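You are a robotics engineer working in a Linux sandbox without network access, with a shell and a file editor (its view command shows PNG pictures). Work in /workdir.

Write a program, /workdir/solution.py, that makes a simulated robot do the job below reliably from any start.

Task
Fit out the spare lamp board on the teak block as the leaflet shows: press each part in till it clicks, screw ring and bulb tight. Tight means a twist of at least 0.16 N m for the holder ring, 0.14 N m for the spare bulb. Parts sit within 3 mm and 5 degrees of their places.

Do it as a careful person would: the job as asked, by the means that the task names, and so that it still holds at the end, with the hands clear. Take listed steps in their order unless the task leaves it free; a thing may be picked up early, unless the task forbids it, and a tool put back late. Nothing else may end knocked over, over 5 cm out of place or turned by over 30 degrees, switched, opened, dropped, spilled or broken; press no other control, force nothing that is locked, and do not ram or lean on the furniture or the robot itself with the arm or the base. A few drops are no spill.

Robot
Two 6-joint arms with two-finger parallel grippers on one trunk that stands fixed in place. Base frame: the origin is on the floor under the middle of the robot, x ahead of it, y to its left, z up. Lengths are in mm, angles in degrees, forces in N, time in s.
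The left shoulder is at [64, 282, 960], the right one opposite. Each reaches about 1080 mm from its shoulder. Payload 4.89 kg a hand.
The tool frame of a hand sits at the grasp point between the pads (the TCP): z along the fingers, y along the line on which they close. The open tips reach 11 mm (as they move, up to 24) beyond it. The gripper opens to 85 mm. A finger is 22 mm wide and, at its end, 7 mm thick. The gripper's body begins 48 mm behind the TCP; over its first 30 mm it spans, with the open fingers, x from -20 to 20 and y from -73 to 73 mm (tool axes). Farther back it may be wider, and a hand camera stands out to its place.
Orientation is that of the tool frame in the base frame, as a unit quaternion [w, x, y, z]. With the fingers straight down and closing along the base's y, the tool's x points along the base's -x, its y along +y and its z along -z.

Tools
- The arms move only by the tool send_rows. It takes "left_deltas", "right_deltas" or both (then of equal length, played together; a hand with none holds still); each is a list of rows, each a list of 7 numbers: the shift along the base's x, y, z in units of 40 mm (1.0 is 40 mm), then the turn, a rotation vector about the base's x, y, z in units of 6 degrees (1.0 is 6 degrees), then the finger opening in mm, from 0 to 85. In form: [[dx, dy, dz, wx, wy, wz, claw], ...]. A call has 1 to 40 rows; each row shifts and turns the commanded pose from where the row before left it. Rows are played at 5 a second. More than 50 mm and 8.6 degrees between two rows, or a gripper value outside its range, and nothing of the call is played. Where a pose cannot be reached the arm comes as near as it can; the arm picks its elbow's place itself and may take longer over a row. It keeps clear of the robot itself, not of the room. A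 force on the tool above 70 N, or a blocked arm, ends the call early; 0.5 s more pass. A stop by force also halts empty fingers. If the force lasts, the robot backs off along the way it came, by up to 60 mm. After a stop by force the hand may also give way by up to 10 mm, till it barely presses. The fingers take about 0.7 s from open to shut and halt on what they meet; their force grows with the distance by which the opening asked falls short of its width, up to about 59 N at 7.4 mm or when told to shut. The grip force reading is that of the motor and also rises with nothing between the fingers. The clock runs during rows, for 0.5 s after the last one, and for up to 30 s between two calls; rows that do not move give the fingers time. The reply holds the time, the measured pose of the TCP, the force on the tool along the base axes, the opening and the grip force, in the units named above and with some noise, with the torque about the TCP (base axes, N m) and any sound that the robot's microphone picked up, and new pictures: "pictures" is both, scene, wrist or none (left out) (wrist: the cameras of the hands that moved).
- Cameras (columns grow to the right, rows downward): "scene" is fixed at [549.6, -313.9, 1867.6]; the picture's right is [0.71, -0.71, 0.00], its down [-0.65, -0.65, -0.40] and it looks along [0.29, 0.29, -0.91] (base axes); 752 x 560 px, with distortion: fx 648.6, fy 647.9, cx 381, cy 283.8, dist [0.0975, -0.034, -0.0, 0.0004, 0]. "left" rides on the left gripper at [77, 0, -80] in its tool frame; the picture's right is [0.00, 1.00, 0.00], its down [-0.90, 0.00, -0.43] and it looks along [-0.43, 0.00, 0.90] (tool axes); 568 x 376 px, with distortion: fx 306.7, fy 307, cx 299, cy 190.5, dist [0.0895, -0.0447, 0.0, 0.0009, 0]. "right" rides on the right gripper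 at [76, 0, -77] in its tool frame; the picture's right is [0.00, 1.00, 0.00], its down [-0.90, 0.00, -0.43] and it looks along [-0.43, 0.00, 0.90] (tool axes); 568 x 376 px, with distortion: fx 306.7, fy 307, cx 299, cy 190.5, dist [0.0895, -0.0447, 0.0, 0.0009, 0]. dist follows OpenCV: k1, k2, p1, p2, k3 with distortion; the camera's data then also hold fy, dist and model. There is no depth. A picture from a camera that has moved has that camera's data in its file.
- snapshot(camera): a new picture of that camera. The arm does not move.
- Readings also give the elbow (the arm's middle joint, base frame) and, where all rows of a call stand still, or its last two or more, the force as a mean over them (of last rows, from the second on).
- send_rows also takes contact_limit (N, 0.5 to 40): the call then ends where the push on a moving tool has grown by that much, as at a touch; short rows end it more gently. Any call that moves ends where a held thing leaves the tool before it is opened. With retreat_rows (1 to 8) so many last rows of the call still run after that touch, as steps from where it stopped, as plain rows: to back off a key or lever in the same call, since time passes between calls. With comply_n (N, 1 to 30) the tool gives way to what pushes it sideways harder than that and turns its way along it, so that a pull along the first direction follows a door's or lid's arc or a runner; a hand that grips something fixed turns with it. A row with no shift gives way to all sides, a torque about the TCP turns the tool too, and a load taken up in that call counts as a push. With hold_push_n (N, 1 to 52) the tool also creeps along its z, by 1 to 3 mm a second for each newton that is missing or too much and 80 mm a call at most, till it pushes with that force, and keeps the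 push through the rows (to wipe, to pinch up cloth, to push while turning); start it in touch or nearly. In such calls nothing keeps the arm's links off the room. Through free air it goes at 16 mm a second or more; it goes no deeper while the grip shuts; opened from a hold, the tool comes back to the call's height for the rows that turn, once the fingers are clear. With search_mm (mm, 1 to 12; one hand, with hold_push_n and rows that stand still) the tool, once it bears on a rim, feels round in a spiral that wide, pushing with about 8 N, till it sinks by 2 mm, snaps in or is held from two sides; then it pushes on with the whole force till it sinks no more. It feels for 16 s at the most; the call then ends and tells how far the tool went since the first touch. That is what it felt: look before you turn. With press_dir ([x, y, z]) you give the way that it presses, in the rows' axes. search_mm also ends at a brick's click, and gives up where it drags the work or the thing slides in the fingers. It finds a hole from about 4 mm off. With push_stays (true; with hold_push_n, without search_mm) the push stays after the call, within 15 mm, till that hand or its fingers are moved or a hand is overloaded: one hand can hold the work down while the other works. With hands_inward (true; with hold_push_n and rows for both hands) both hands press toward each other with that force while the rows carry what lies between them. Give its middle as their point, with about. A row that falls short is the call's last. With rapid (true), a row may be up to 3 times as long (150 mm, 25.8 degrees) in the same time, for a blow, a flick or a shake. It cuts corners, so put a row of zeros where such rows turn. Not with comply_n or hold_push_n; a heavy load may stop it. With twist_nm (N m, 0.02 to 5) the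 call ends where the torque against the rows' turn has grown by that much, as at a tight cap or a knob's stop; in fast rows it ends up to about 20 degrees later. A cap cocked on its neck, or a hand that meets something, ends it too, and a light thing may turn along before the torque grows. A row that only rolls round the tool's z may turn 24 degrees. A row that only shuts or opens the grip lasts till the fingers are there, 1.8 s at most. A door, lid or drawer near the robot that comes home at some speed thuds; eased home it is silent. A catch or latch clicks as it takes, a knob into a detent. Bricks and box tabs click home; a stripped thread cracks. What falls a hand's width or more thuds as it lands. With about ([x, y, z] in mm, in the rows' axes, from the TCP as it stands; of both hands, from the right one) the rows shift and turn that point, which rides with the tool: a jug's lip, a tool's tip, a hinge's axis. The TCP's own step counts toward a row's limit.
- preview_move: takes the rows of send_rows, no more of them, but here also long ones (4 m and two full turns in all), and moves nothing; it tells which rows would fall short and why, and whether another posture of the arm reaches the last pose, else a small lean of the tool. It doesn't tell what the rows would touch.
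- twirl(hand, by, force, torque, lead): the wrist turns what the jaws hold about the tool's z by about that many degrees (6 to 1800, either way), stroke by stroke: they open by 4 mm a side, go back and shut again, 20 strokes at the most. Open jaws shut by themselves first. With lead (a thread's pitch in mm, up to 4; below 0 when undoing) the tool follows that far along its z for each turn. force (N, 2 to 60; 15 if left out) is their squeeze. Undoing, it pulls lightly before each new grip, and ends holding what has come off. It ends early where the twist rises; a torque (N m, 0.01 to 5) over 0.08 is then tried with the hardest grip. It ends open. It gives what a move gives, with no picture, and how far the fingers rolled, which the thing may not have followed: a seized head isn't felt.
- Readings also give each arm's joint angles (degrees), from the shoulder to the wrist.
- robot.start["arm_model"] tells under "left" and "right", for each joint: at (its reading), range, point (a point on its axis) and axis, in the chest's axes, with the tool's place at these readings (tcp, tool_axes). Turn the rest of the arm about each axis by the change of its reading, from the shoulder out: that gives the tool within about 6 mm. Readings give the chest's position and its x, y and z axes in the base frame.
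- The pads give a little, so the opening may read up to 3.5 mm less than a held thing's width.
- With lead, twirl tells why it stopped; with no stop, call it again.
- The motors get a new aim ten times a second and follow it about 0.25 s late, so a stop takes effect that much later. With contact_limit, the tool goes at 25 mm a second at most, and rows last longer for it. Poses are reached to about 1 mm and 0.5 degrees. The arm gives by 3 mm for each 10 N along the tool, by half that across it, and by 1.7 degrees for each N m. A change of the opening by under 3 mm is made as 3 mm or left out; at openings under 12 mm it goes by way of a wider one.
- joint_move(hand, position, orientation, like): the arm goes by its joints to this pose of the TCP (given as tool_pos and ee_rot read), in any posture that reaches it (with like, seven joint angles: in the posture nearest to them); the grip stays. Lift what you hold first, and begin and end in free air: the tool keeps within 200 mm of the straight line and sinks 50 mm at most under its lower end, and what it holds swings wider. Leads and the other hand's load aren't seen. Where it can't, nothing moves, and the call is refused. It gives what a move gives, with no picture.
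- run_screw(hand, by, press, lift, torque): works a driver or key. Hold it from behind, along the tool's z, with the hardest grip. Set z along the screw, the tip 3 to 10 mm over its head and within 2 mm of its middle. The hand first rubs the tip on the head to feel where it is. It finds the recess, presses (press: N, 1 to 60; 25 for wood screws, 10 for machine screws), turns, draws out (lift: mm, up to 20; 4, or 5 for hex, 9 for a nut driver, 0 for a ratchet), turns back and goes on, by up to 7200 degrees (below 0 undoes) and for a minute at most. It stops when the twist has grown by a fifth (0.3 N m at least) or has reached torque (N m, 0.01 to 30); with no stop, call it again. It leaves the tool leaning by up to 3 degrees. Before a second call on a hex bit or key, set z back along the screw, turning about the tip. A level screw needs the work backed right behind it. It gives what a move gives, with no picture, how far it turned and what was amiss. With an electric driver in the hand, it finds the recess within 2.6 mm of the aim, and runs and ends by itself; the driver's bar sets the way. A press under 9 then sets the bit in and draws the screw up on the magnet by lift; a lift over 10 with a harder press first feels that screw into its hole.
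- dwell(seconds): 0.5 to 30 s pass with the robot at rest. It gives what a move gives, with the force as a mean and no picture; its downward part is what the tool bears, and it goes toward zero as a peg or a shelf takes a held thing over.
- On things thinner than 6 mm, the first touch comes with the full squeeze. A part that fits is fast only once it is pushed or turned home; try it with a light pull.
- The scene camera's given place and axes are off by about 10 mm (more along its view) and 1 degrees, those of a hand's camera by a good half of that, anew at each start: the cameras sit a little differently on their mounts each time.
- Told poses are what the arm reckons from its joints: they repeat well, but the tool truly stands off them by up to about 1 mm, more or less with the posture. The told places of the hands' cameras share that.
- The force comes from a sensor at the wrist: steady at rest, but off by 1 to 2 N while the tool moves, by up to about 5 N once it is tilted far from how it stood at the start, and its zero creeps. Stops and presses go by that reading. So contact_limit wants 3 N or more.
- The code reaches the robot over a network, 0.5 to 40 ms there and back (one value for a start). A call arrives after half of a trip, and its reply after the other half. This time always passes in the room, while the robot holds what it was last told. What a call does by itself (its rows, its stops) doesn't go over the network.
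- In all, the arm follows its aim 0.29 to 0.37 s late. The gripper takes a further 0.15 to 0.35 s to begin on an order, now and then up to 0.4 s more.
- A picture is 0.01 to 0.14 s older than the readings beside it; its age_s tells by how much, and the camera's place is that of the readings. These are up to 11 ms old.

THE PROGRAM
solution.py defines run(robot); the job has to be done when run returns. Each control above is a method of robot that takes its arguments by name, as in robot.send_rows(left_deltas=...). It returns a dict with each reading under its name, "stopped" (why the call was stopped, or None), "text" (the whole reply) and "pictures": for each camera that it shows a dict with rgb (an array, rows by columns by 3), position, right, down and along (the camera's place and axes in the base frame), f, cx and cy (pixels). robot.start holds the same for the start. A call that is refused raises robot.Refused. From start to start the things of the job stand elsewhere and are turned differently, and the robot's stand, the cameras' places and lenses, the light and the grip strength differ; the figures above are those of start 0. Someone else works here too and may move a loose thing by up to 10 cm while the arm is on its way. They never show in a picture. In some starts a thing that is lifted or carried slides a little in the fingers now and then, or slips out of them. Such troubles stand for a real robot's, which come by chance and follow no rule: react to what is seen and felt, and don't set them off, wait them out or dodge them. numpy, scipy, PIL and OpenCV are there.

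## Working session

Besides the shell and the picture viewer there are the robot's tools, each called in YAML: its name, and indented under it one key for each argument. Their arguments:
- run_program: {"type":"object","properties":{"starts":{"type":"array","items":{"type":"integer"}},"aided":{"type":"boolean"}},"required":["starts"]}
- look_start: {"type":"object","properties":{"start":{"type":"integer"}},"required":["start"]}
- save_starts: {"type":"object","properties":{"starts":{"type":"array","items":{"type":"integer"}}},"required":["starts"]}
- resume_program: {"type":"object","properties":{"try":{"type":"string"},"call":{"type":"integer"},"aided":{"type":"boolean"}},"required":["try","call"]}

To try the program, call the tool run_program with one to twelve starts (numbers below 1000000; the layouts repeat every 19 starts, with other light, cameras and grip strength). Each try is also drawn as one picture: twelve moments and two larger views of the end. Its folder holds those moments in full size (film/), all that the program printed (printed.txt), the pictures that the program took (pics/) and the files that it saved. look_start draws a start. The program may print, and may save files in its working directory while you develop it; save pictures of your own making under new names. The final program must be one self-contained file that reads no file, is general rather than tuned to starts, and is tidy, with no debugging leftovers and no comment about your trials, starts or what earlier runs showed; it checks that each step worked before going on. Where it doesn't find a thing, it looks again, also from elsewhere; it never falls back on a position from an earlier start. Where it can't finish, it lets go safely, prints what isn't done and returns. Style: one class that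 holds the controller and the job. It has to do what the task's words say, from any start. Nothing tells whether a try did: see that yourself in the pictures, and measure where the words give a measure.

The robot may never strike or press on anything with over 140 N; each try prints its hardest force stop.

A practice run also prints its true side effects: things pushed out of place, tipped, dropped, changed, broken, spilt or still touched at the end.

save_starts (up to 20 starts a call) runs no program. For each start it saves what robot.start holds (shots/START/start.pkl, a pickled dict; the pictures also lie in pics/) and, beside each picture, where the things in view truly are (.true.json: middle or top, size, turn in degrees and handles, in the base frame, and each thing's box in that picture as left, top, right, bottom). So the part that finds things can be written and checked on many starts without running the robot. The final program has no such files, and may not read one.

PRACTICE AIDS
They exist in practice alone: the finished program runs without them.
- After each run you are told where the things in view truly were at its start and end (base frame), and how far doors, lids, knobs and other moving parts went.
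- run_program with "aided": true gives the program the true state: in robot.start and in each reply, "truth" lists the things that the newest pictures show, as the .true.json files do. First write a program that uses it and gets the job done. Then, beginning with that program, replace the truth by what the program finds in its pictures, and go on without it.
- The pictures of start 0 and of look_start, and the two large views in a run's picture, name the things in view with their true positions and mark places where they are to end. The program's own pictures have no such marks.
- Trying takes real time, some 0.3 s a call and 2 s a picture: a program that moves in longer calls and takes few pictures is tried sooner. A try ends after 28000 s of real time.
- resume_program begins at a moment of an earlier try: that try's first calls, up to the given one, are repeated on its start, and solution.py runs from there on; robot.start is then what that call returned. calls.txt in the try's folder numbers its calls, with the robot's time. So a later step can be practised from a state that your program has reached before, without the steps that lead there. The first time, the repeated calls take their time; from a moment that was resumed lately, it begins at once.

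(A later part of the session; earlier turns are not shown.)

```bash
cd /workdir; cat src/l_job.py
```

```text
TABLE_GUESS = 760
SURVEY = (  # where the left camera looks (x, y), from how far, with which heading and pitch; the right mirrors it
    (680, 450, 300, 0, 5), (860, 430, 320, 0, 25), (780, 330, 300, 60, 15), (700, 150, 300, 0, 10),
    (860, 110, 320, 0, 25), (730, -20, 320, -90, 20), (730, 110, 300, -90, 10), (730, 230, 300, -90, 5),
    (730, 350, 300, -90, 5), (730, 470, 300, -90, 5))
BOARDS = ("switch board", "lamp board")
FLAT = np.diag([0, 0, 1e3, 1e8, 1e8, 0])
STEADY = np.diag([2, 2, 20, 3e6, 3e6, 1e3])
SEEN = 0.3


class LampFitter:
    """Drives the robot, keeps track of the things on the table and does the job."""

    def __init__(self, robot):
        self.robot = robot
        self.hand, self.opening, self.load = None, 85.0, None
        self.clicks = self.surveys = 0
        self.note(robot.start)
        self.cameras = {}
        self.table = TABLE_GUESS
        self.room = np.full(ROOM.size, TABLE_GUESS, np.float32)
        self.bare = np.zeros(ROOM.size, np.uint8)
        self.places = {}
        self.loose = []
        self.fitted = []
        self.waiting = list(SEATS)
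        self.random = np.random.default_rng(0)

    # ------------------------------------------------------------ moving

    def note(self, reply):
        self.reply = reply
        self.tools = {hand: pose(reply[f"{hand}_tool_pos"],
                                 Rotation.from_quat(np.roll(reply[f"{hand}_ee_rot"], -1)).as_matrix()) for hand in HANDS}
        self.clicks += any(line.startswith("heard") and ("snap" in line or "click" in line)
                           for line in reply.get("text", "").splitlines())

    @property
    def tool(self):
        return self.tools[self.hand]

    @property
    def gap(self):
        return self.reply[f"{self.hand}_finger_gap"]

    def send(self, rows, **options):
        """Plays rows with the working hand and watches what it holds; tells why the call stopped, if it did."""
        rows = [[*map(float, row), float(self.opening)] for row in rows]
        self.note(self.robot.send_rows(**{f"{self.hand}_deltas": rows}, **options))
        if self.load and self.gap < self.load.width - 6:
            part, place = self.load.part, self.tool @ self.load.grip
            part.place, self.load = shifted(place, (self.table + 20 - place[2, 3]) * Z), None
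            raise RuntimeError(f"the {part.kind} slipped out of the fingers")
        return self.reply["stopped"]

    def rows_to(self, goals, step):
        rows, here = [], self.tool
        for there in goals:
            shift, spin = there[:3, 3] - here[:3, 3], turn_vector(there[:3, :3] @ here[:3, :3].T)
            count = int(max(norm(shift) / step, norm(spin) / 8.4)) + 1
            rows += [np.r_[shift / 40, spin / 6] / count] * count
            here = there
        return rows

    def move(self, *goals, step=30, rest=1):
        """Moves through free air."""
        rows = self.rows_to(goals, step) + [np.zeros(6)] * rest
        for first in range(0, len(rows), 40):
            if self.send(rows[first:first + 40]):
                raise RuntimeError(f"a move was stopped: {self.reply['stopped']}")
        if norm((self.tool - goals[-1])[:3, 3]) > 12:
            raise RuntimeError("the arm fell short of its goal")

    def feel(self, goal, force):
        """Moves gently toward a goal; tells how far short of it a touch stopped the hand."""
        stopped = self.send(self.rows_to([goal], 4.5)[:40], contact_limit=force)
        return norm((self.tool - goal)[:3, 3]) if stopped else 0.0

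    def rise(self, height):
        self.move(moved(self.hand, self.tool, height * Z), step=15, rest=0)

    def set_fingers(self, opening):
        self.opening = opening
        self.send(np.zeros((3, 6)))

    def travel(self, goal, opening=None, rest=1):
        """Goes to a pose over everything that stands on the table."""
        self.opening = self.opening if opening is None else opening
        points = hand_points(*sorted((round(self.gap), round(self.opening))))[:, :3]
        if self.load:
            points = np.vstack([points, carry(self.load.grip, SHAPES[self.load.part.kind].points[::9])])
        self.move(*route(self.hand, self.tool, goal, self.ground(), points), rest=rest)

    def park(self):
        self.travel(pose((400, 520 * SIDE[self.hand], 1050), DOWN), 85, rest=0)

    def work_with(self, hand):
        if self.hand not in (None, hand):
            self.park()
        self.hand = hand

    def idle_costs(self):
        """A small cost for each hand that is not at work."""
        return np.array([0.4 * (hand != self.hand) for hand in HANDS])

    # ------------------------------------------------------------ what stands where

    def riders(self):
        """The fitted parts, in the block's axes."""
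        return [(SHAPES[part.kind], part.offset) for part in self.fitted]

    def furniture(self):
        things = [(SHAPES[kind], place) for kind, place in self.places.items()]
        return things + [(shape, self.places["block"] @ offset) for shape, offset in self.riders()]

    def things(self, without=None):
        """All known things that are not in the hand."""
        return self.furniture() + [(SHAPES[part.kind], part.place) for part in self.loose
                                   if part is not without and not (self.load and part is self.load.part)]

    def around(self, part):
        return [(shape, place) for shape, place in self.things(part)
                if norm((place - part.place)[:3, 3]) < shape.radius + SHAPES[part.kind].radius + 50]

    def ground(self, without=None):
        return make_ground(self.room, self.things(without))

    def supports(self):
        """The level tops on which a part may be set down."""
        tops = [(cv2.resize(self.bare, GROUND.size[::-1], interpolation=cv2.INTER_NEAREST) > 0, self.table)]
        for board in BOARDS:
            inside = np.abs(carry(inverse(self.places[board]), GROUND.points + self.table * Z)) < SHAPES[board].hull.max(0)
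            tops.append((inside[..., :2].all(-1), self.table + BOARD_THICKNESS))
        return tops

    def seat_place(self, seat):
        """Where a part is to end, going by where its host truly sits."""
        offset = seat.place
        for host in self.fitted:
            if host.kind == seat.host:
                offset = shifted(offset, (host.offset - host.seat.place)[:3, 3] * [1, 1, 0])
        return self.places["block"] @ offset

    # ------------------------------------------------------------ looking

    def snapshot(self):
        return self.robot.snapshot(camera=self.hand)["pictures"][self.hand]

    def look(self):
        camera, picture = self.cameras[self.hand], self.snapshot()
        self.tools[self.hand] = told_pose(picture) @ inverse(camera.place)
        view = make_view(picture, self.tool, self.gap, camera.mount)
        view.palette, view.cast = camera.palette, camera.cast
        return view

    def sweep(self, hand):
        """Pictures of one half of the table; the first sweep also calibrates the hand's camera."""
        self.work_with(hand)
        shots = []
        for station in SURVEY:
            x, y, distance, heading, pitch = station + min(self.surveys, 1) * self.random.uniform(-1, 1, 5) * [25, 40, 0, 20, 5]
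            goal = looking_at(np.array([x, y * SIDE[hand], TABLE_GUESS]), distance, heading * SIDE[hand], pitch)
            self.travel(moved(hand, goal, 0 * Z), 85)
            shots.append((self.snapshot(), self.tool, self.gap))
        if hand not in self.cameras:
            mount, table, _ = calibrate([make_view(*shot, np.eye(4)) for shot in shots], TABLE_GUESS)
            places = np.array([inverse(tool) @ told_pose(picture) for picture, tool, _ in shots])
            place = pose(places[:, :3, 3].mean(0), Rotation.from_matrix(places[:, :3, :3]).mean().as_matrix())
            self.cameras[hand] = Record(mount=mount, table=table, place=place, cast=np.zeros(3))
        return [make_view(*shot, self.cameras[hand].mount) for shot in shots]

    def tune_colours(self, sweeps):
        """Takes each camera's colour cast from the pine boards, once their places are known."""
        for hand, views in sweeps.items():
            camera = self.cameras[hand]
            if self.places:
                spots = np.vstack([carry(self.places[board], SHAPES[board].skin[SHAPES[board].skin[:, 5] > 0.9, :3][::7])
                                   for board in BOARDS])
                shown = [(view, spots[in_sight(spots, view, ())]) for view in views]
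                colours = np.vstack([sample(view.rgb, pixels_of(view, points)) for view, points in shown if len(points)])
                camera.cast = np.median(tints(colours[None])[0], 0) - TINTS["pine"][0]
            camera.palette = make_palette(views, camera.cast, doubt=not self.places)
            for view in views:
                view.palette, view.cast = camera.palette, camera.cast

    def survey(self):
        """Looks the whole table over: the block, the boards, the loose parts and the height of all else."""
        sweeps = {hand: self.sweep(hand) for hand in sorted(HANDS, key=lambda hand: hand != self.hand)}
        views = sum(sweeps.values(), [])
        self.surveys += 1
        self.table = np.mean([camera.table for camera in self.cameras.values()])
        self.tune_colours(sweeps)
        field = evidence(views, make_area((500, -560), (1050, 560), 5), self.table, [BOARD_THICKNESS, BLOCK_HEIGHT])
        for kind in ("block", *BOARDS):
            guesses = candidates(kind, field, 1)[0][:1] + ([self.places[kind]] if kind in self.places else [])
            fits = [refine(SHAPES[kind], guess, views_of(guess, views, 6), (6, 4, 3, 2, 1.5, 1), hold=FLAT,
                           riders=self.riders() if kind == "block" else ()) for guess in guesses]
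            self.places[kind] = max(fits, key=lambda fit: fit[1])[0]
        self.tune_colours(sweeps)
        seat = self.waiting[0]
        hints = [*self.loose, Record(kind="bulb", place=self.places["lamp board"] @ pose(BULB_IN_CUP)),
                 Record(kind=seat.kind, place=shifted(self.seat_place(seat), seat.slack * Z))]
        self.loose = discover([seat.kind for seat in self.waiting], views, make_area((480, -620), (1040, 660), 2.5),
                              self.table, self.furniture(), hints)
        heights, bare = room_heights(views, self.table, self.things())
        self.room = (heights + self.table).astype(np.float32)
        self.bare = cv2.erode(cv2.morphologyEx(bare.astype(np.uint8), cv2.MORPH_CLOSE, disc(4)), disc(2))

    def close_ups(self, part, hand=None):
        """Two pictures of a part from well apart."""
        target = part.place[:3, 3]
        tools, costs = viewpoints(target, self.ground(part), SHAPES[part.kind].radius)
        sights = (tools @ CAMERA)[:, :3, 3] - target
        parallel = (np.maximum(65 - angle_between(sights[:, None], sights), 0) / 18) ** 2
        costs = costs + self.random.uniform(0, 0.3, costs.shape) + self.idle_costs()[:, None]
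        totals = []
        for name, cost in zip(HANDS, costs):
            rolls = roll_of(name, tools)
            turning = np.abs(rolls - roll_of(name, self.tools[name]))[:, None] + np.abs(rolls - rolls[:, None])
            totals.append(cost + cost[:, None] + parallel + turning / 200 + 20 * (hand not in (None, name)))
        which, *pair = np.unravel_index(np.argmin(totals), np.shape(totals))
        if not np.isfinite(np.min(totals)):
            raise RuntimeError(f"the cameras cannot get near the {part.kind}")
        self.work_with(HANDS[which])
        views = []
        for tool in tools[pair]:
            self.travel(tool, 85)
            views.append(self.look())
        return views

    def refit_block(self, views, screens=()):
        """Corrects the block's place; tells whether the pictures bear it out."""
        place, found = refine(BLOCK, self.places["block"], views, (5, 3, 2, 1.5, 1, 1), screens, STEADY, self.riders())
        if found > 0.2:
            self.places["block"] = place
        return found > 0.2

    def locate(self, part, hand=None):
        """Measures a part's place from close by; gives the pictures, or None where the part is not there."""
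        shape = SHAPES[part.kind]
        for _ in range(3):
            aim, views = part.place[:3, 3], self.close_ups(part, hand)
            if norm((aim - self.places["block"][:3, 3])[:2]) < 140:
                self.refit_block(views, [(shape, part.place)])
            screens = self.around(part)
            rough = refine(shape, part.place, views, (9, 7, 5), screens)[0]
            fit = best_reading(shape, [part.place, rough], views, screens)
            if fit.score < SEEN:
                area = make_area(aim - 130, aim + 130, 2.5)
                fit = next(iter(discover([part.kind], views, area, self.table, self.things(part))), None)
            if not fit:
                return None
            part.place, part.score = fit.place, fit.score
            if norm(part.place[:3, 3] - aim) < 30:
                return views
        return None

    def regard_load(self, view):
        """Measures how the held part lies in the fingers, where it may have slid."""
        shape, grip = SHAPES[self.load.part.kind], self.load.grip
        axes = np.kron(np.eye(2), self.tool[:3, :3])
        hold = axes @ np.diag([15, 300, 15, 3e5, 1e4, 3e5]) @ axes.T
        slides = [(0, 0, 0), (5, 0, 0), (-5, 0, 0), (0, 6, 0), (0, 0, 12), (0, 0, -12)]
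        pads = pose((tip_reach(self.load.width) - 5) * Z)
        fits = [settle(shape, self.tool @ pads @ small_move([x, 0, z, 0, angle, 0]) @ inverse(pads) @ grip, [view],
                       reaches=(6, 4, 3, 2, 1.5, 1.5), hold=hold) for x, z, angle in slides]
        fits[0].score *= 1.15
        self.load.grip = inverse(self.tool) @ max(fits, key=lambda fit: fit.score).place
        return fits

    # ------------------------------------------------------------ handling

    def plan_pick(self, part, seat):
        """The hand, hold and opening that begin the best way of a part to its seat, and the stops on that way."""
        holds, ground, places = grips(part.kind), self.ground(part), alike(part.kind, part.place)
        plays = (14, 8)
        take = np.array([hold_costs(holds, places, ground, play) + (14 - play) / 5 for play in plays])
        take += self.idle_costs()[:, None, None] + part.tries * self.random.uniform(0, 0.7, take.shape)
        goal, stops = entry_stop(seat, self.seat_place(seat)), []
        total = take + chain(part.kind, goal, stops, ground)[:, None]
        if not total.min() < take.min() + HOP + 1:
            stops = resting_places(part.kind, free_spots(part.kind, ground, self.supports()))
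            total = take + chain(part.kind, goal, stops, ground)[:, None]
        if not np.isfinite(total.min()):
            raise RuntimeError(f"there is no way to take the {part.kind} to its seat")
        play, hand, place, hold = np.unravel_index(total.argmin(), total.shape)
        width = holds.widths[hold]
        return Record(hand=HANDS[hand], tool=inverse(part.place) @ places[place] @ holds.poses[hold], width=width,
                      opening=min(width + plays[play], 85), stops=stops, cost=total.min())

    def pick(self, part, plan, views):
        shape, screens = SHAPES[part.kind], self.around(part)
        goal = part.place @ plan.tool
        upward = unit(Z - goal[2, 1] * goal[:3, 1])
        self.travel(moved(self.hand, goal, 40 * upward), plan.opening, rest=2)
        view = self.look()
        fit = settle(shape, part.place, [*views, view, view], screens, (3, 2, 1.5, 1))
        if score_of(shape, fit.place, [view], screens) < 0.5 * SEEN:
            raise RuntimeError(f"the {part.kind} is no longer where it was")
        part.place, goal = fit.place, fit.place @ plan.tool
        self.move(moved(self.hand, goal, 20 * upward), step=15, rest=0)
        if self.feel(goal, 6) > 2.5:
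            raise RuntimeError(f"the fingers met something on their way to the {part.kind}")
        before = self.tool
        self.set_fingers(plan.width - 9)
        if not -4.5 < self.gap - plan.width < 2.5:
            self.set_fingers(plan.opening)
            raise RuntimeError(f"the fingers did not get a proper hold of the {part.kind}")
        slide = (inverse(goal) @ before)[:3, 3] * [1, 0, 1]
        self.load = Record(part=part, width=plan.width, grip=inverse(plan.tool @ pose(slide)), stops=plan.stops)
        self.move(moved(self.hand, self.tool, 20 * upward), step=10, rest=0)
        self.rise(25)

    def next_stop(self, seat):
        """Where to let go of the held part, given how it lies in the fingers: at its seat, if any, or on the way."""
        load, ground, hand = self.load, self.ground(), HANDS.index(self.hand)
        hold = make_holds([(inverse(load.grip), load.width, 0)])
        goal = entry_stop(seat, self.seat_place(seat))
        entries = [goal] if load.part.misses < 2 else []
        if not load.stops and not any(np.isfinite(stop_costs(hold, stop, ground)[hand].min()) for stop in entries):
            load.stops = resting_places(seat.kind, free_spots(seat.kind, ground, self.supports()))
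            chain(seat.kind, goal, load.stops, ground)
        offers = [(stop_costs(hold, stop, ground)[hand, :, 0], stop) for stop in entries + load.stops]
        costs, stop = min(offers, key=lambda offer: offer[0].min(), default=(np.array([np.inf]), None))
        if not np.isfinite(costs.min()):
            raise RuntimeError(f"there is no place to set the {seat.kind} down")
        return stop.places[costs.argmin()], stop.final

    def holding_at(self, place, height=0.0):
        """The tool's pose that brings the held part over a place."""
        return moved(self.hand, place @ inverse(self.load.grip), height * Z)

    def let_go(self):
        load, self.load = self.load, None
        load.part.place = self.tool @ load.grip
        self.set_fingers(min(load.width + 8, 85))
        self.rise(35)

    def set_down(self, place):
        """Sets the held part on a level top; tells whether it did."""
        grip = self.load.grip
        self.travel(self.holding_at(place, 25), rest=2)
        self.regard_load(self.look())
        if self.has_slid(grip):
            return False
        self.move(self.holding_at(place, 6), step=10, rest=0)
        self.feel(self.holding_at(place, -2.5), 3.5)
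        self.let_go()
        return True

    def has_slid(self, grip):
        change = self.load.grip @ inverse(grip)
        return norm(change[:3, 3]) > 2.5 or norm(turn_vector(change[:3, :3])) > 5

    def enter(self, seat, place):
        """Guides the held part into its seat and lets it go there; tells whether it did."""
        part, grip = self.load.part, self.load.grip
        entry = inverse(self.seat_place(seat)) @ place
        depth = seat.depth - entry[2, 3]
        self.travel(self.holding_at(place, depth + 25), rest=2)
        views = []
        for height in (4, 3, 3, 3):
            views = [*views[:1], self.look()]
            self.regard_load(views[-1])
            if self.has_slid(grip):
                return False
            if not self.refit_block(views[-1:], [(SHAPES[part.kind], self.tool @ self.load.grip)]):
                raise RuntimeError("the block is no longer where it was")
            place = self.seat_place(seat) @ entry
            off = (self.holding_at(place, depth + height) - self.tool)[:3, 3]
            if norm(off[:2]) < 0.6 and abs(off[2]) < 2:
                break
            self.move(self.holding_at(place, depth + height), step=10, rest=2)
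        goal = self.holding_at(place)
        self.send(self.rows_to([shifted(goal, (self.tool - goal)[2, 3] * Z)], 10))
        short = self.feel(goal, 5)
        if depth - short < 3.5:
            self.send(np.zeros((3, 6)), hold_push_n=10, search_mm=4, press_dir=[0, 0, -1])
            short = (self.tool - goal)[2, 3]
        if depth - short < 3.5:
            part.misses += 1
            self.rise(20)
            return False
        self.let_go()
        return True

    def deliver(self, seat):
        """Takes the held part to its seat, or a stop nearer to it."""
        self.load.part.misses = 0
        for _ in range(6):
            place, final = self.next_stop(seat)
            if self.enter(seat, place) if final else self.set_down(place):
                return
        raise RuntimeError(f"the {seat.kind} keeps sliding in the fingers")

    def sits_in(self, part, seat):
        """Whether a part has entered its seat the right way round."""
        offsets = inverse(self.seat_place(seat)) @ alike(part.kind, part.place)
        offset = offsets[offsets[:, 0, 0].argmax()]
        foot = carry(offset, -SHAPES[part.kind].middle) + SHAPES[part.kind].middle
        return norm(foot[:2]) < 4 and -4 < foot[2] < seat.depth - 2 and norm(turn_vector(offset[:3, :3])) < 18

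    def best_hold(self, part, holds, place, play):
        """Takes the hand that best reaches one of some holds on a part; gives the tool's pose and the opening."""
        costs = hold_costs(holds, place[None], self.ground(part), play, rise=3)[:, 0] + self.idle_costs()[:, None]
        costs += part.tries * self.random.uniform(0, 0.3, costs.shape)
        if not np.isfinite(costs.min()):
            raise RuntimeError(f"neither hand reaches the {part.kind}")
        hand, hold = np.unravel_index(costs.argmin(), costs.shape)
        self.work_with(HANDS[hand])
        return place @ holds.poses[hold], holds.widths[hold]

    def press(self, part, seat):
        """Presses a part home with the fingertips; tells whether it clicked."""
        place = self.seat_place(seat)
        height = max((part.place - place)[2, 3], 0)
        tool, opening = self.best_hold(part, presses(part.kind), shifted(place, 2 * Z), 0)
        self.travel(moved(self.hand, tool, (height + 8) * Z), opening, rest=3)
        self.feel(shifted(tool, -5 * Z), 4)
        for force in (25, 38, 52):
            self.send(np.zeros((8, 6)), hold_push_n=force, press_dir=[0, 0, -1])
            if self.clicks > part.clicks:
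                break
        self.rise(30)
        return self.clicks > part.clicks

    def screw(self, part, seat):
        """Screws a part down till the twist holds; tells whether it ran the length of its thread."""
        place = shifted(self.seat_place(seat), (part.place - self.seat_place(seat))[2, 3] * Z)
        tool, width = self.best_hold(part, twists(part.kind), place, 10)
        self.travel(moved(self.hand, tool, 25 * Z), width + 14)
        self.move(moved(self.hand, tool, 12 * Z), step=10, rest=1)
        if self.feel(tool, 6) > 3:
            raise RuntimeError(f"the fingers met something on their way to the {part.kind}")
        for _ in range(2):
            self.note(self.robot.twirl(hand=self.hand, by=900, force=20, torque=TIGHT, lead=seat.pitch))
            if self.reply["stopped"]:
                break
        tight = "torque" in (self.reply["stopped"] or "")
        self.opening = width + 14
        self.rise(40)
        return tight and self.locate(part, self.hand) and (part.place - self.seat_place(seat))[2, 3] < 2.5

    def recover(self):
        """Lowers whatever the hand holds till it bears, lets go and draws back."""
        if self.load:
            self.feel(shifted(self.tool, -170 * Z), 4)
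            self.let_go()
        else:
            self.rise(40)

    # ------------------------------------------------------------ the steps

    def choose(self, seat):
        """The loose part for a seat: of several alike, the one that is easiest to take."""
        def trouble(part):
            costs = hold_costs(grips(part.kind), alike(part.kind, part.place), self.ground(part), 14)
            return -np.inf if self.sits_in(part, seat) else costs.min() + part.tries - 9 * part.moved

        parts = [part for part in self.loose if part.kind == seat.kind]
        return min(parts, key=trouble) if len(parts) > 1 else next(iter(parts), None)

    def advance(self, seat):
        """Looks at the part for a seat and takes the next step with it; tells whether it is fitted."""
        part = self.choose(seat)
        views = part and self.locate(part)
        if not views:
            self.survey()
            return False
        if self.sits_in(part, seat):
            if not (self.screw if seat.pitch else self.press)(part, seat):
                raise RuntimeError(f"the {part.kind} is not fast yet")
            part.seat, part.offset = seat, self.fitted_offset(part, seat)
            self.loose = [other for other in self.loose if other is not part]
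            self.fitted.append(part)
            return True
        plan = self.plan_pick(part, seat)
        if plan.hand != self.hand:
            views = self.locate(part, plan.hand)
            plan = views and self.plan_pick(part, seat)
        if plan:
            self.work_with(plan.hand)
            self.pick(part, plan, views)
            part.moved, part.clicks = True, self.clicks
            self.deliver(seat)
        return False

    def fitted_offset(self, part, seat):
        """A fastened part's place on the block, within the play of its seat."""
        return shifted(seat.place, np.clip((inverse(self.places["block"]) @ part.place - seat.place)[:3, 3], -0.6, 0.6)
                       * [1, 1, 0])

    def fit(self, seat):
        for _ in range(14):
            try:
                if self.advance(seat):
                    return True
            except (RuntimeError, self.robot.Refused) as trouble:
                print(f"{seat.kind}: {trouble}")
                for part in self.loose:
                    part.tries += part.kind == seat.kind
                self.recover()
        return False

    def run(self):
        self.work_with("right")
        self.work_with("left")
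        self.survey()
        while self.waiting and self.fit(self.waiting[0]):
            self.waiting.pop(0)
        self.park()
        missing = [seat.kind for seat in self.waiting]
        print("Not fitted: " + ", ".join(missing) if missing else "The lamp board is fitted out.")


def run(robot):
    LampFitter(robot).run()
```

```bash
cd /workdir; cat src/a_geom.py src/b_cam.py src/c_shapes.py src/d_parts.py
```

```text
"""Fits out the lamp board: presses eleven parts home and screws on ring and bulb.

Lengths are in mm, angles in degrees, poses are 4 x 4 matrices in the base frame.
"""
from functools import lru_cache
from itertools import combinations, product
from types import SimpleNamespace as Record

import cv2
import numpy as np
from scipy import ndimage
from scipy.optimize import least_squares
from scipy.spatial.transform import Rotation

X, Y, Z = np.eye(3)
DOWN = np.diag([-1.0, 1, -1])
HANDS = ("left", "right")
SIDE = {"left": 1, "right": -1}


# ---------------------------------------------------------------- geometry

def norm(v):
    return np.sqrt(np.einsum("...i,...i->...", v, v))


def unit(v):
    v = np.asarray(v, float)
    return v / np.maximum(norm(v), 1e-9)[..., None]


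def dot(a, b):
    return np.einsum("...i,...i->...", a, b)


def wrap(angle):
    return (angle + 180) % 360 - 180


def turn(vector):
    """Rotation matrices of rotation vectors in degrees."""
    return Rotation.from_rotvec(np.array(vector, float), degrees=True).as_matrix()


def turn_vector(rotation):
    return Rotation.from_matrix(rotation).as_rotvec(degrees=True)


def angle_between(a, b):
    return np.degrees(np.arccos(np.clip(dot(unit(a), unit(b)), -1, 1)))


def swing(a, b):
    """The rotation vector of the shortest turn from direction a to direction b."""
    axis = np.cross(a, b)
    if norm(axis) < 1e-9:
        axis = np.cross(a, X if abs(a[0]) < 0.9 else Y)
    return unit(axis) * angle_between(a, b)


def pose(position=(0, 0, 0), rotation=np.eye(3)):
    position = np.asarray(position, float)
    out = np.zeros(np.broadcast_shapes(position.shape[:-1], rotation.shape[:-2]) + (4, 4))
    out[..., :3, :3], out[..., :3, 3], out[..., 3, 3] = rotation, position, 1
    return out


def inverse(frame):
    back = np.swapaxes(frame[..., :3, :3], -1, -2)
    return pose(-(back @ frame[..., :3, 3:])[..., 0], back)


def carry(frame, points):
    """Points given in a frame (or in each of many frames), in its parent's axes."""
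    points = np.asarray(points)
    if points.ndim == 1:
        return frame[..., :3, :3] @ points + frame[..., :3, 3]
    return points @ np.swapaxes(frame[..., :3, :3], -1, -2) + frame[..., None, :3, 3]


def shifted(frame, offset):
    return pose(frame[..., :3, 3] + offset, frame[..., :3, :3])


def small_move(six):
    return pose(six[:3], turn(six[3:]))


def circle(count):
    angles = np.arange(count) * 2 * np.pi / count
    return np.stack([np.cos(angles), np.sin(angles), 0 * angles], -1)


def sphere(count):
    """Evenly spread directions."""
    height = 1 - (2 * np.arange(count) + 1) / count
    angles = np.arange(count) * np.pi * (3 - 5 ** 0.5)
    radius = np.sqrt(1 - height ** 2)
    return np.stack([radius * np.cos(angles), radius * np.sin(angles), height], -1)


def lattice(*axes):
    return np.stack(np.meshgrid(*axes, indexing="ij"), -1).astype(float)


# ---------------------------------------------------------------- pictures

def tip_reach(gap):
    """How far the fingertips stand out beyond the TCP at an opening."""
    return np.sqrt(57.2 ** 2 - (np.asarray(gap) / 2 - 4.5) ** 2) - 32.5


def project(view, points):
    """Pixels of points given in the camera's axes."""
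    depth = np.maximum(points[..., 2], 5)
    x, y = points[..., 0] / depth, points[..., 1] / depth
    k1, k2, p1, p2 = view.lens
    square = np.minimum(x * x + y * y, 1.6)
    gain = 1 + square * (k1 + k2 * square) + 2 * (p1 * y + p2 * x)
    return np.stack([view.fx * (x * gain + p2 * square) + view.cx,
                     view.fy * (y * gain + p1 * square) + view.cy], -1)


def pixels_of(view, points):
    return project(view, carry(inverse(view.pose), points))


def rays(view, pixels):
    """Directions, in the camera's axes, in which pixels look."""
    matrix = np.array([[view.fx, 0, view.cx], [0, view.fy, view.cy], [0, 0, 1]])
    flat = cv2.undistortPoints(np.reshape(pixels, (-1, 1, 2)).astype(float), matrix, np.array(view.lens))
    return np.c_[flat[:, 0], np.ones(len(flat))]


def sample(image, pixels, method=cv2.INTER_LINEAR):
    """Values of an image at a list or a table of pixels; zero outside."""
    table = np.asarray(pixels, np.float32)
    if table.ndim == 2:
        return sample(image, table[None], method)[0]
    return cv2.remap(image, table, None, method, borderMode=cv2.BORDER_CONSTANT)


def told_pose(picture):
    axes = np.array([picture["right"], picture["down"], picture["along"]]).T
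    return pose(picture["position"], Rotation.from_matrix(axes).as_matrix())


def make_view(picture, tool, gap, mount):
    """A hand camera's picture with its lens, its pose and a mask that leaves out the fingers."""
    told = told_pose(picture)
    view = Record(rgb=np.asarray(picture["rgb"], np.uint8), told=told, pose=told @ mount,
                  fx=picture["f"], fy=picture.get("fy", picture["f"]), cx=picture["cx"], cy=picture["cy"],
                  lens=[float(k) for k in picture.get("dist", np.zeros(4))[:4]])
    view.free = np.zeros(view.rgb.shape[:2], np.uint8)
    view.free[3:-3, 3:-3] = 1
    tip, inner = tip_reach(gap), gap / 2
    for side in (1, -1):
        for box in (((-13, 13), (inner - 2, inner + 10), (tip - 40, tip + 2)),
                    ((-13, 13), (inner, inner + 18), (tip - 45, tip - 14)),
                    ((-20, 20), (inner - 2, inner + 30), (tip - 70, tip - 36)),
                    ((-20, 20), (inner, 80), (-70, -34))):
            corners = lattice(*box).reshape(-1, 3) * [1, side, 1]
            outline = pixels_of(view, carry(tool, corners))
            cv2.fillConvexPoly(view.free, cv2.convexHull(outline.astype(np.int32)), 0)
    return view


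BOARD_THICKNESS, BLOCK_HEIGHT = 8, 36
CAMERA = pose((77, 0, -80), turn(-25.5 * Y) @ turn(90 * Z))


def texture(image, valid, scale):
    """Local contrast of an image, free of its brightness."""
    def smooth(values, sigma):
        return cv2.GaussianBlur(values * valid, (0, 0), sigma) / (cv2.GaussianBlur(valid, (0, 0), sigma) + 1e-3)
    level = np.log(image.astype(np.float32).mean(-1) + 12)
    detail = smooth(level, 1.0) - smooth(level, scale)
    return detail / np.sqrt(smooth(detail ** 2, 2 * scale) + 1e-4) * valid


def table_matches(views, table, search):
    """Spots of the table's pattern that two views share: (view, view, ray, ray)."""
    step, half = 1.25, 14
    grid = lattice(np.arange(400, 1150, step), np.arange(-750, 750, step), [table])[:, :, 0]
    flats = []
    for view in views:
        pixels = pixels_of(view, grid)
        valid = sample(view.free, pixels, cv2.INTER_NEAREST)
        inner = cv2.erode(valid, np.ones((2 * half + 1,) * 2, np.uint8))
        flats.append((texture(sample(view.rgb, pixels), valid.astype(np.float32), 5), inner))
    rim = half + search
    spots = lattice(np.arange(rim, grid.shape[0] - rim, 20), np.arange(rim, grid.shape[1] - rim, 20))
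    spots = spots.reshape(-1, 2).astype(int)
    matches = []
    for a, b in combinations(range(len(views)), 2):
        pairs = []
        for i, j in spots[(flats[a][1] & flats[b][1])[tuple(spots.T)] > 0]:
            likeness = cv2.matchTemplate(flats[b][0][i - rim:i + rim + 1, j - rim:j + rim + 1],
                                         flats[a][0][i - half:i + half + 1, j - half:j + half + 1],
                                         cv2.TM_CCOEFF_NORMED)
            _, best, _, (v, u) = cv2.minMaxLoc(likeness)
            if best < 0.7 or min(u, v) < 1 or max(u, v) >= 2 * search:
                continue
            peak = likeness[u - 1:u + 2, v - 1:v + 2]
            mixed = (peak[0, 2] + peak[2, 0] - peak[0, 0] - peak[2, 2]) / 4
            curve = np.array([[2 * best - peak[0, 1] - peak[2, 1], mixed],
                              [mixed, 2 * best - peak[1, 0] - peak[1, 2]]])
            if np.linalg.eigvalsh(curve)[0] > 0.04:
                fine = np.linalg.solve(curve, [peak[2, 1] - peak[0, 1], peak[1, 2] - peak[1, 0]]) / 2
                pairs.append((grid[i, j], grid[i, j] + step * np.r_[fine + (u, v) - search, 0]))
        if pairs:
            ends = [rays(views[k], pixels_of(views[k], p)) for k, p in zip((a, b), np.swapaxes(pairs, 0, 1))]
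            matches += [(a, b, *two) for two in zip(*ends)]
    return [np.array(column) for column in zip(*matches)]


def calibrate(views, table):
    """How one hand's camera sits on its mount, and the table's height, from overlapping views."""
    told = np.array([view.told for view in views])
    levels = np.array([0, BOARD_THICKNESS, BLOCK_HEIGHT])

    def misfit(guess, first, second, ray_a, ray_b):
        frames = told @ small_move(guess[:6])
        spots = []
        for index, ray in ((first, ray_a), (second, ray_b)):
            eye, way = frames[index, :3, 3], dot(frames[index, :3, :3], ray[:, None])
            reach = (guess[6] + levels[:, None] - eye[:, 2]) / way[:, 2]
            spots.append(eye[:, :2] + way[:, :2] * reach[..., None])
        apart = spots[0] - spots[1]
        return apart[norm(apart).argmin(0), np.arange(len(first))]

    def solve(guess, matches, scale):
        def residuals(trial):
            apart = misfit(trial, *matches) / scale
            square = dot(apart, apart)[:, None] + 1e-9
            return np.r_[(apart * np.sqrt(np.log1p(square) / square)).ravel(), trial[:3] / 10, trial[3:6],
                         (trial[6] - table) / 10]
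        return least_squares(residuals, guess, x_scale=[1, 1, 1, 0.2, 0.2, 0.2, 1], ftol=1e-4)

    guess = np.r_[np.zeros(6), table]
    for search, scales in ((20, (6, 2, 0.7)), (6, (0.7, 0.4))):
        matches = table_matches(views, guess[6], search)
        fits = []
        for lift in (0, -BOARD_THICKNESS, BOARD_THICKNESS):
            trial = guess + lift * np.eye(7)[6]
            for scale in scales:
                fit = solve(trial, matches, scale)
                trial = fit.x
            fits.append(fit)
        guess = min(fits, key=lambda fit: fit.cost).x
        for view in views:
            view.pose = view.told @ small_move(guess[:6])
    return small_move(guess[:6]), guess[6], norm(misfit(guess, *matches))


# ---------------------------------------------------------------- shapes

PAINTS = ("white", "cream", "grey", "dark", "red", "blue", "brown", "teak", "pine", "brass", "any")
SPACING = 2.0


def spread(start, end, spacing=SPACING):
    count = max(1, int(norm(np.subtract(end, start)) / spacing + 0.43))
    return start + np.subtract(end, start) * ((np.arange(count) + 0.5) / count)[:, None]


def table_of(*columns):
    """Rows made of columns, each given once or for every row."""
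    columns = [np.atleast_2d(np.asarray(column, float)) for column in columns]
    count = max(len(column) for column in columns)
    return np.hstack([np.broadcast_to(column, (count, column.shape[1])) for column in columns])


def box(paint, width, length, bottom, top, bevel=0.0, at=(0, 0), slope=0):
    """A box with rounded edges.

    A solid has a signed distance, edge rows (point, tangent, the two faces' normals, radius,
    how well the edge shows from the front, paint) and skin rows (point, normal, paint).
    """
    frame = pose((*at, (bottom + top) / 2), turn(slope * X))
    back, axes = inverse(frame), frame[:3, :3].T
    core = np.array([width, length, top - bottom]) / 2 - bevel
    edges, skin = [], []
    for i, j, k in ((0, 1, 2), (1, 2, 0), (2, 0, 1)):
        along = axes[i] * core[i]
        for a, b in product((1, -1), repeat=2):
            middle = frame[:3, 3] + a * axes[j] * core[j] + b * axes[k] * core[k]
            edges.append(table_of(spread(middle - along, middle + along), axes[i], a * axes[j], b * axes[k],
                                  bevel, 0.5 / (1 + bevel ** 2), PAINTS.index(paint)))
        first, second = (spread(-axes[n] * core[n], axes[n] * core[n], 3) for n in (j, k))
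        face = frame[:3, 3] + (first[:, None] + second).reshape(-1, 3)
        for a in (1, -1):
            skin.append(table_of(face + a * axes[i] * (core[i] + bevel), a * axes[i], PAINTS.index(paint)))

    def distance(points):
        beyond = np.abs(carry(back, points)) - core
        deepest = np.maximum(np.maximum(beyond[..., 0], beyond[..., 1]), beyond[..., 2])
        return norm(np.maximum(beyond, 0)) + np.minimum(deepest, 0) - bevel
    return Record(distance=distance, edges=np.vstack(edges), skin=np.vstack(skin))


def lathe(paint, profile, at=(0, 0)):
    """A solid turned from a convex profile of (radius, height) corners, outward first."""
    profile, origin = np.array(profile, float), np.array([*at, 0.0])
    ahead = np.roll(profile, -1, 0)
    normals = unit((ahead - profile)[:, ::-1] * [1, -1])
    count = int(np.clip(2 * np.pi * profile[:, 0].max() / SPACING, 10, 64))
    out = circle(count)
    half_step = turn(180 / count * Z)
    edges, skin = [], []

    def swept(flat, spokes=out):
        return flat[0] * spokes + flat[1] * Z
    for corner, end, normal, before in zip(profile, ahead, normals, np.roll(normals, 1, 0)):
        if corner[0] > 0:
            edges.append(table_of(origin + swept(corner), np.cross(Z, out), swept(normal), swept(before),
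                                  0, 0.5 * (normal @ before < 0.5), PAINTS.index(paint)))
        if normal[0] > 0.01:
            edges += [table_of(origin + swept(point), swept(unit(end - corner)), swept(normal, out @ half_step),
                               swept(normal, out @ half_step.T), 0, 0, PAINTS.index(paint))
                      for point in spread(corner, end)]
        if max(corner[0], end[0]) > 0:
            for point in spread(corner, end, 3):
                spokes = circle(int(2 * point[0]) + 1)
                skin.append(table_of(origin + swept(point, spokes), swept(normal, spokes), PAINTS.index(paint)))
    faces = [(normal, normal @ corner) for normal, corner, end in zip(normals, profile, ahead)
             if max(corner[0], end[0]) > 0]

    def distance(points):
        radius = np.hypot(points[..., 0] - at[0], points[..., 1] - at[1])
        return np.max([normal[0] * radius + normal[1] * points[..., 2] - level for normal, level in faces], 0)
    return Record(distance=distance, edges=np.vstack(edges), skin=np.vstack(skin))


def rod(paint, radius, bottom, top, bevel=0.0, bore=0.0, at=(0, 0)):
    """A cylinder or a tube."""
    arc = np.radians([0, 30, 60, 90] if bevel else [0])
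    lower = [(radius - bevel + bevel * np.sin(a), bottom + bevel - bevel * np.cos(a)) for a in arc]
    upper = [(r, top + bottom - z) for r, z in lower[::-1]]
    return lathe(paint, [(bore, bottom), *lower, *upper, (bore, top)], at)


def arch(radius, bottom, top):
    """The profile of a dome."""
    arc = np.radians(np.arange(0, 90, 12))
    return [*zip(radius * np.cos(arc), bottom + (top - bottom) * np.sin(arc)), (0, top)]


def mark(paint, height, at, *size):
    """A round (radius) or oblong (width, length) patch or opening on a face that looks up."""
    middle = np.array([*at, height], float)
    if len(size) == 1:
        out = circle(max(6, int(np.pi * size[0])))
        rims = [(middle + size[0] * out, np.cross(Z, out))]
    else:
        corners = middle + np.array([[1, 1, 0], [-1, 1, 0], [-1, -1, 0], [1, -1, 0]]) * [*size, 0] / 2
        rims = [(spread(a, b), unit(b - a)) for a, b in zip(corners, np.roll(corners, -1, 0))]

    def covers(points, margin):
        offset = np.abs(points - middle)
        inside = norm(offset) < size[0] + margin if len(size) == 1 else \
            (offset[:, :2] < np.divide(size, 2) + margin).all(1)
        return inside & (offset[:, 2] < 0.1)
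    return Record(covers=covers, paint=PAINTS.index(paint), edges=np.vstack(
        [table_of(points, tangent, Z, Z, 0, 1, PAINTS.index(paint)) for points, tangent in rims]))


def distance_to(shape, points):
    """Signed distance of points, given in a shape's own axes, from its surface."""
    points = points + shape.middle
    return np.min([solid.distance(points) for solid in shape.solids], 0)


def make_shape(folds, solids, marks=()):
    """A thing made of solids, alike after 1/folds of a turn (0: round); its axes sit at half its height."""
    skin = np.vstack([solid.skin for solid in solids])
    middle = Z * skin[:, 2].max() / 2
    edges = np.vstack([piece.edges for piece in (*solids, *marks)])
    for patch in marks:
        skin[patch.covers(skin[:, :3], 1), 6] = PAINTS.index("any")
        skin[patch.covers(skin[:, :3], -1), 6] = patch.paint
    edges[:, :3] -= middle
    skin[:, :3] -= middle
    shape = Record(folds=folds, solids=solids, middle=middle, edges=edges, height=2 * middle[2])
    shape.skin = skin[distance_to(shape, skin[:, :3] + 0.3 * skin[:, 3:6]) > 0]
    shape.points = np.vstack([shape.skin[:, :3], edges[edges[:, 13] > 0, :3]])
    shape.hull = shape.points[np.unique((shape.points @ sphere(300).T).argmax(0))]
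    shape.radius = norm(shape.hull).max()
    return shape


def hidden(shape, points, eye):
    """Which points a shape hides from an eye, all in the shape's own axes."""
    ways = unit(eye - points)
    nearest = -dot(points, ways)
    chord = np.sqrt(np.maximum(shape.radius ** 2 - dot(points, points) + nearest ** 2, 0))
    near, far = np.maximum(nearest - chord, 0.7), np.minimum(nearest + chord, norm(eye - points))
    out = np.zeros(len(points), bool)
    check = np.flatnonzero(far > near)
    if len(check):
        steps = near[check, None] + (far - near)[check, None] * np.linspace(0, 1, 18) ** 1.6
        out[check] = distance_to(shape, points[check, None] + ways[check, None] * steps[..., None]).min(1) < -0.15
    return out


def outline(shape, eye):
    """The edge points that show from an eye, with their outward normals across the line of sight."""
    edges = shape.edges
    sight = unit(eye - edges[:, :3])
    one, other = dot(edges[:, 6:9], sight), dot(edges[:, 9:12], sight)
    border = one * other < 0
    shown = border | ((np.minimum(one, other) > 0.12) & (edges[:, 13] > 0))
    edges, sight, border = edges[shown], sight[shown], border[shown]
    across = np.cross(edges[:, 3:6], sight)
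    between = unit(edges[:, 6:9] + edges[:, 9:12])
    normals = unit(across) * np.where(border & (dot(across, between) < 0), -1, 1)[:, None]
    bulge = np.where(border[:, None], normals, between)
    points = edges[:, :3] + edges[:, 12:13] * bulge
    weights = norm(across) * np.where(border, 1, edges[:, 13])
    keep = (norm(across) > 0.25) & ~hidden(shape, points, eye)
    return Record(points=points[keep], normals=normals[keep], weights=weights[keep])


def facing_skin(shape, eye, count):
    """About so many skin rows that show from an eye, spread evenly over the picture."""
    skin = shape.skin
    facing = dot(skin[:, 3:6], unit(eye - skin[:, :3]))
    skin = skin[evenly(np.where(facing > 0.15, facing, 0) * (skin[:, 6] != PAINTS.index("any")), count)]
    return skin[~hidden(shape, skin[:, :3], eye)]


def evenly(weights, count):
    """Indices of so many rows, each taken about in step with its weight."""
    total = np.cumsum(weights)
    return np.searchsorted(total, (np.arange(count) + 0.5) / count * total[-1])


# ---------------------------------------------------------------- the things of the job

BLOCK = make_shape(
    1, [box("teak", 256, 150, 0, BLOCK_HEIGHT, 0.3)],
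    [mark("any", BLOCK_HEIGHT, *opening) for opening in (
        ((-103, -39), 19.2, 37.2), ((-63, -39), 19.2, 37.2), ((-23, -39), 19.2, 37.2), ((27, -39), 33.2, 37.2),
        ((90, -39), 43.2, 43.2), ((-103, 38), 7.55), ((-50, 38), 23.2, 45.2), ((35, 38), 15.55))]
    + [mark("white", BLOCK_HEIGHT, (98, 46), 44.4, 26.4)])
SHAPES = {
    "block": BLOCK,
    "switch board": make_shape(
        1, [box("pine", 280, 180, 0, BOARD_THICKNESS), rod("pine", 11, 8, 15, bore=8, at=(95, 45))]
        + [box("pine", 4, 44, 8, 20, at=(x, 45)) for x in (14.5, 25.5)]),
    "lamp board": make_shape(
        1, [box("pine", 200, 220, 0, BOARD_THICKNESS), rod("pine", 19, 8, 26, bore=14.5, at=(50, 70))]
        + [box("pine", 36, 4, 8, 26, at=(46, y)) for y in (-68.5, -81.5)]),
    "switch": make_shape(1, [box("dark", 18, 36, 0, 16, 1), box("white", 24, 50, 16, 27, 2),
                          box("white", 14, 28, 25.4, 30.4, 0.7, slope=7.4)]),
    "socket": make_shape(2, [box("dark", 42, 42, 0, 16, 1), box("white", 48, 56, 16, 34, 0.3)],
                         [mark("any", 34, (x, 0), 2.7) for x in (-9.5, 9.5)]),
    "regulator": make_shape(2, [box("dark", 32, 36, 0, 16, 1), box("grey", 38, 50, 16, 27.7, 2.2), rod("any", 3, 27.7, 37)],
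                            [mark("white", 27.7, spot[:2], 1) for spot in 16 * circle(8)]),
    "holder": make_shape(0, [rod("dark", 13.8, 0, 11), rod("cream", 28, 11, 20, 2), rod("cream", 18, 20, 44, bore=13.9)],
                         [mark("any", 20, (0, 0), 13.9)]),
    "fuse base": make_shape(2, [box("dark", 22, 44, 0, 16, 1), box("cream", 28, 58, 16, 31, 0.3)],
                            [mark("any", 31, (0, y), 3.4, 9.6) for y in (-14, 14)]),
    "lens": make_shape(0, [rod("dark", 6.9, 0, 14), rod("dark", 10.9, 14, 22.7), lathe("red", [(0, 22.7), *arch(9.1, 22.7, 32)])]),
    "carrier": make_shape(2, [box("cream", 22, 52, 10, 29, 3)] + [box("brass", 1.6, 8, 0, 10, at=(0, y)) for y in (-14, 14)],
                          [mark("blue", 29, (0, 0), 14, 24)]),
    "cap": make_shape(0, [rod("dark", 12.3, 0, 18, 1.2)], [mark("grey", 18, (0, 0), 8.1)]),
    "ring": make_shape(0, [rod("brown", 23.1, 0, 18, bore=18.4)]),
    "adaptor": make_shape(2, [box("blue", 38, 28, 15.2, 45, 1.3)] + [
        lathe("brass", [(0, 0), (1, 0.2), (1.9, 1.6), (1.9, 15.2), (0, 15.2)], at=(x, 0)) for x in (-9.5, 9.5)],
        [mark("any", 45, (x, 0), 2.7) for x in (-9.5, 9.5)]),
    "bulb": make_shape(0, [
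        lathe("any", [(0, 0), (6.5, 0), (13.1, 6.5), (13.1, 23.5), (0, 23.5)]),
        lathe("white", [(0, 23.5), (12.9, 23.5), (24.5, 55), (26.9, 63), *arch(27.2, 72.5, 100)])]),
}
```

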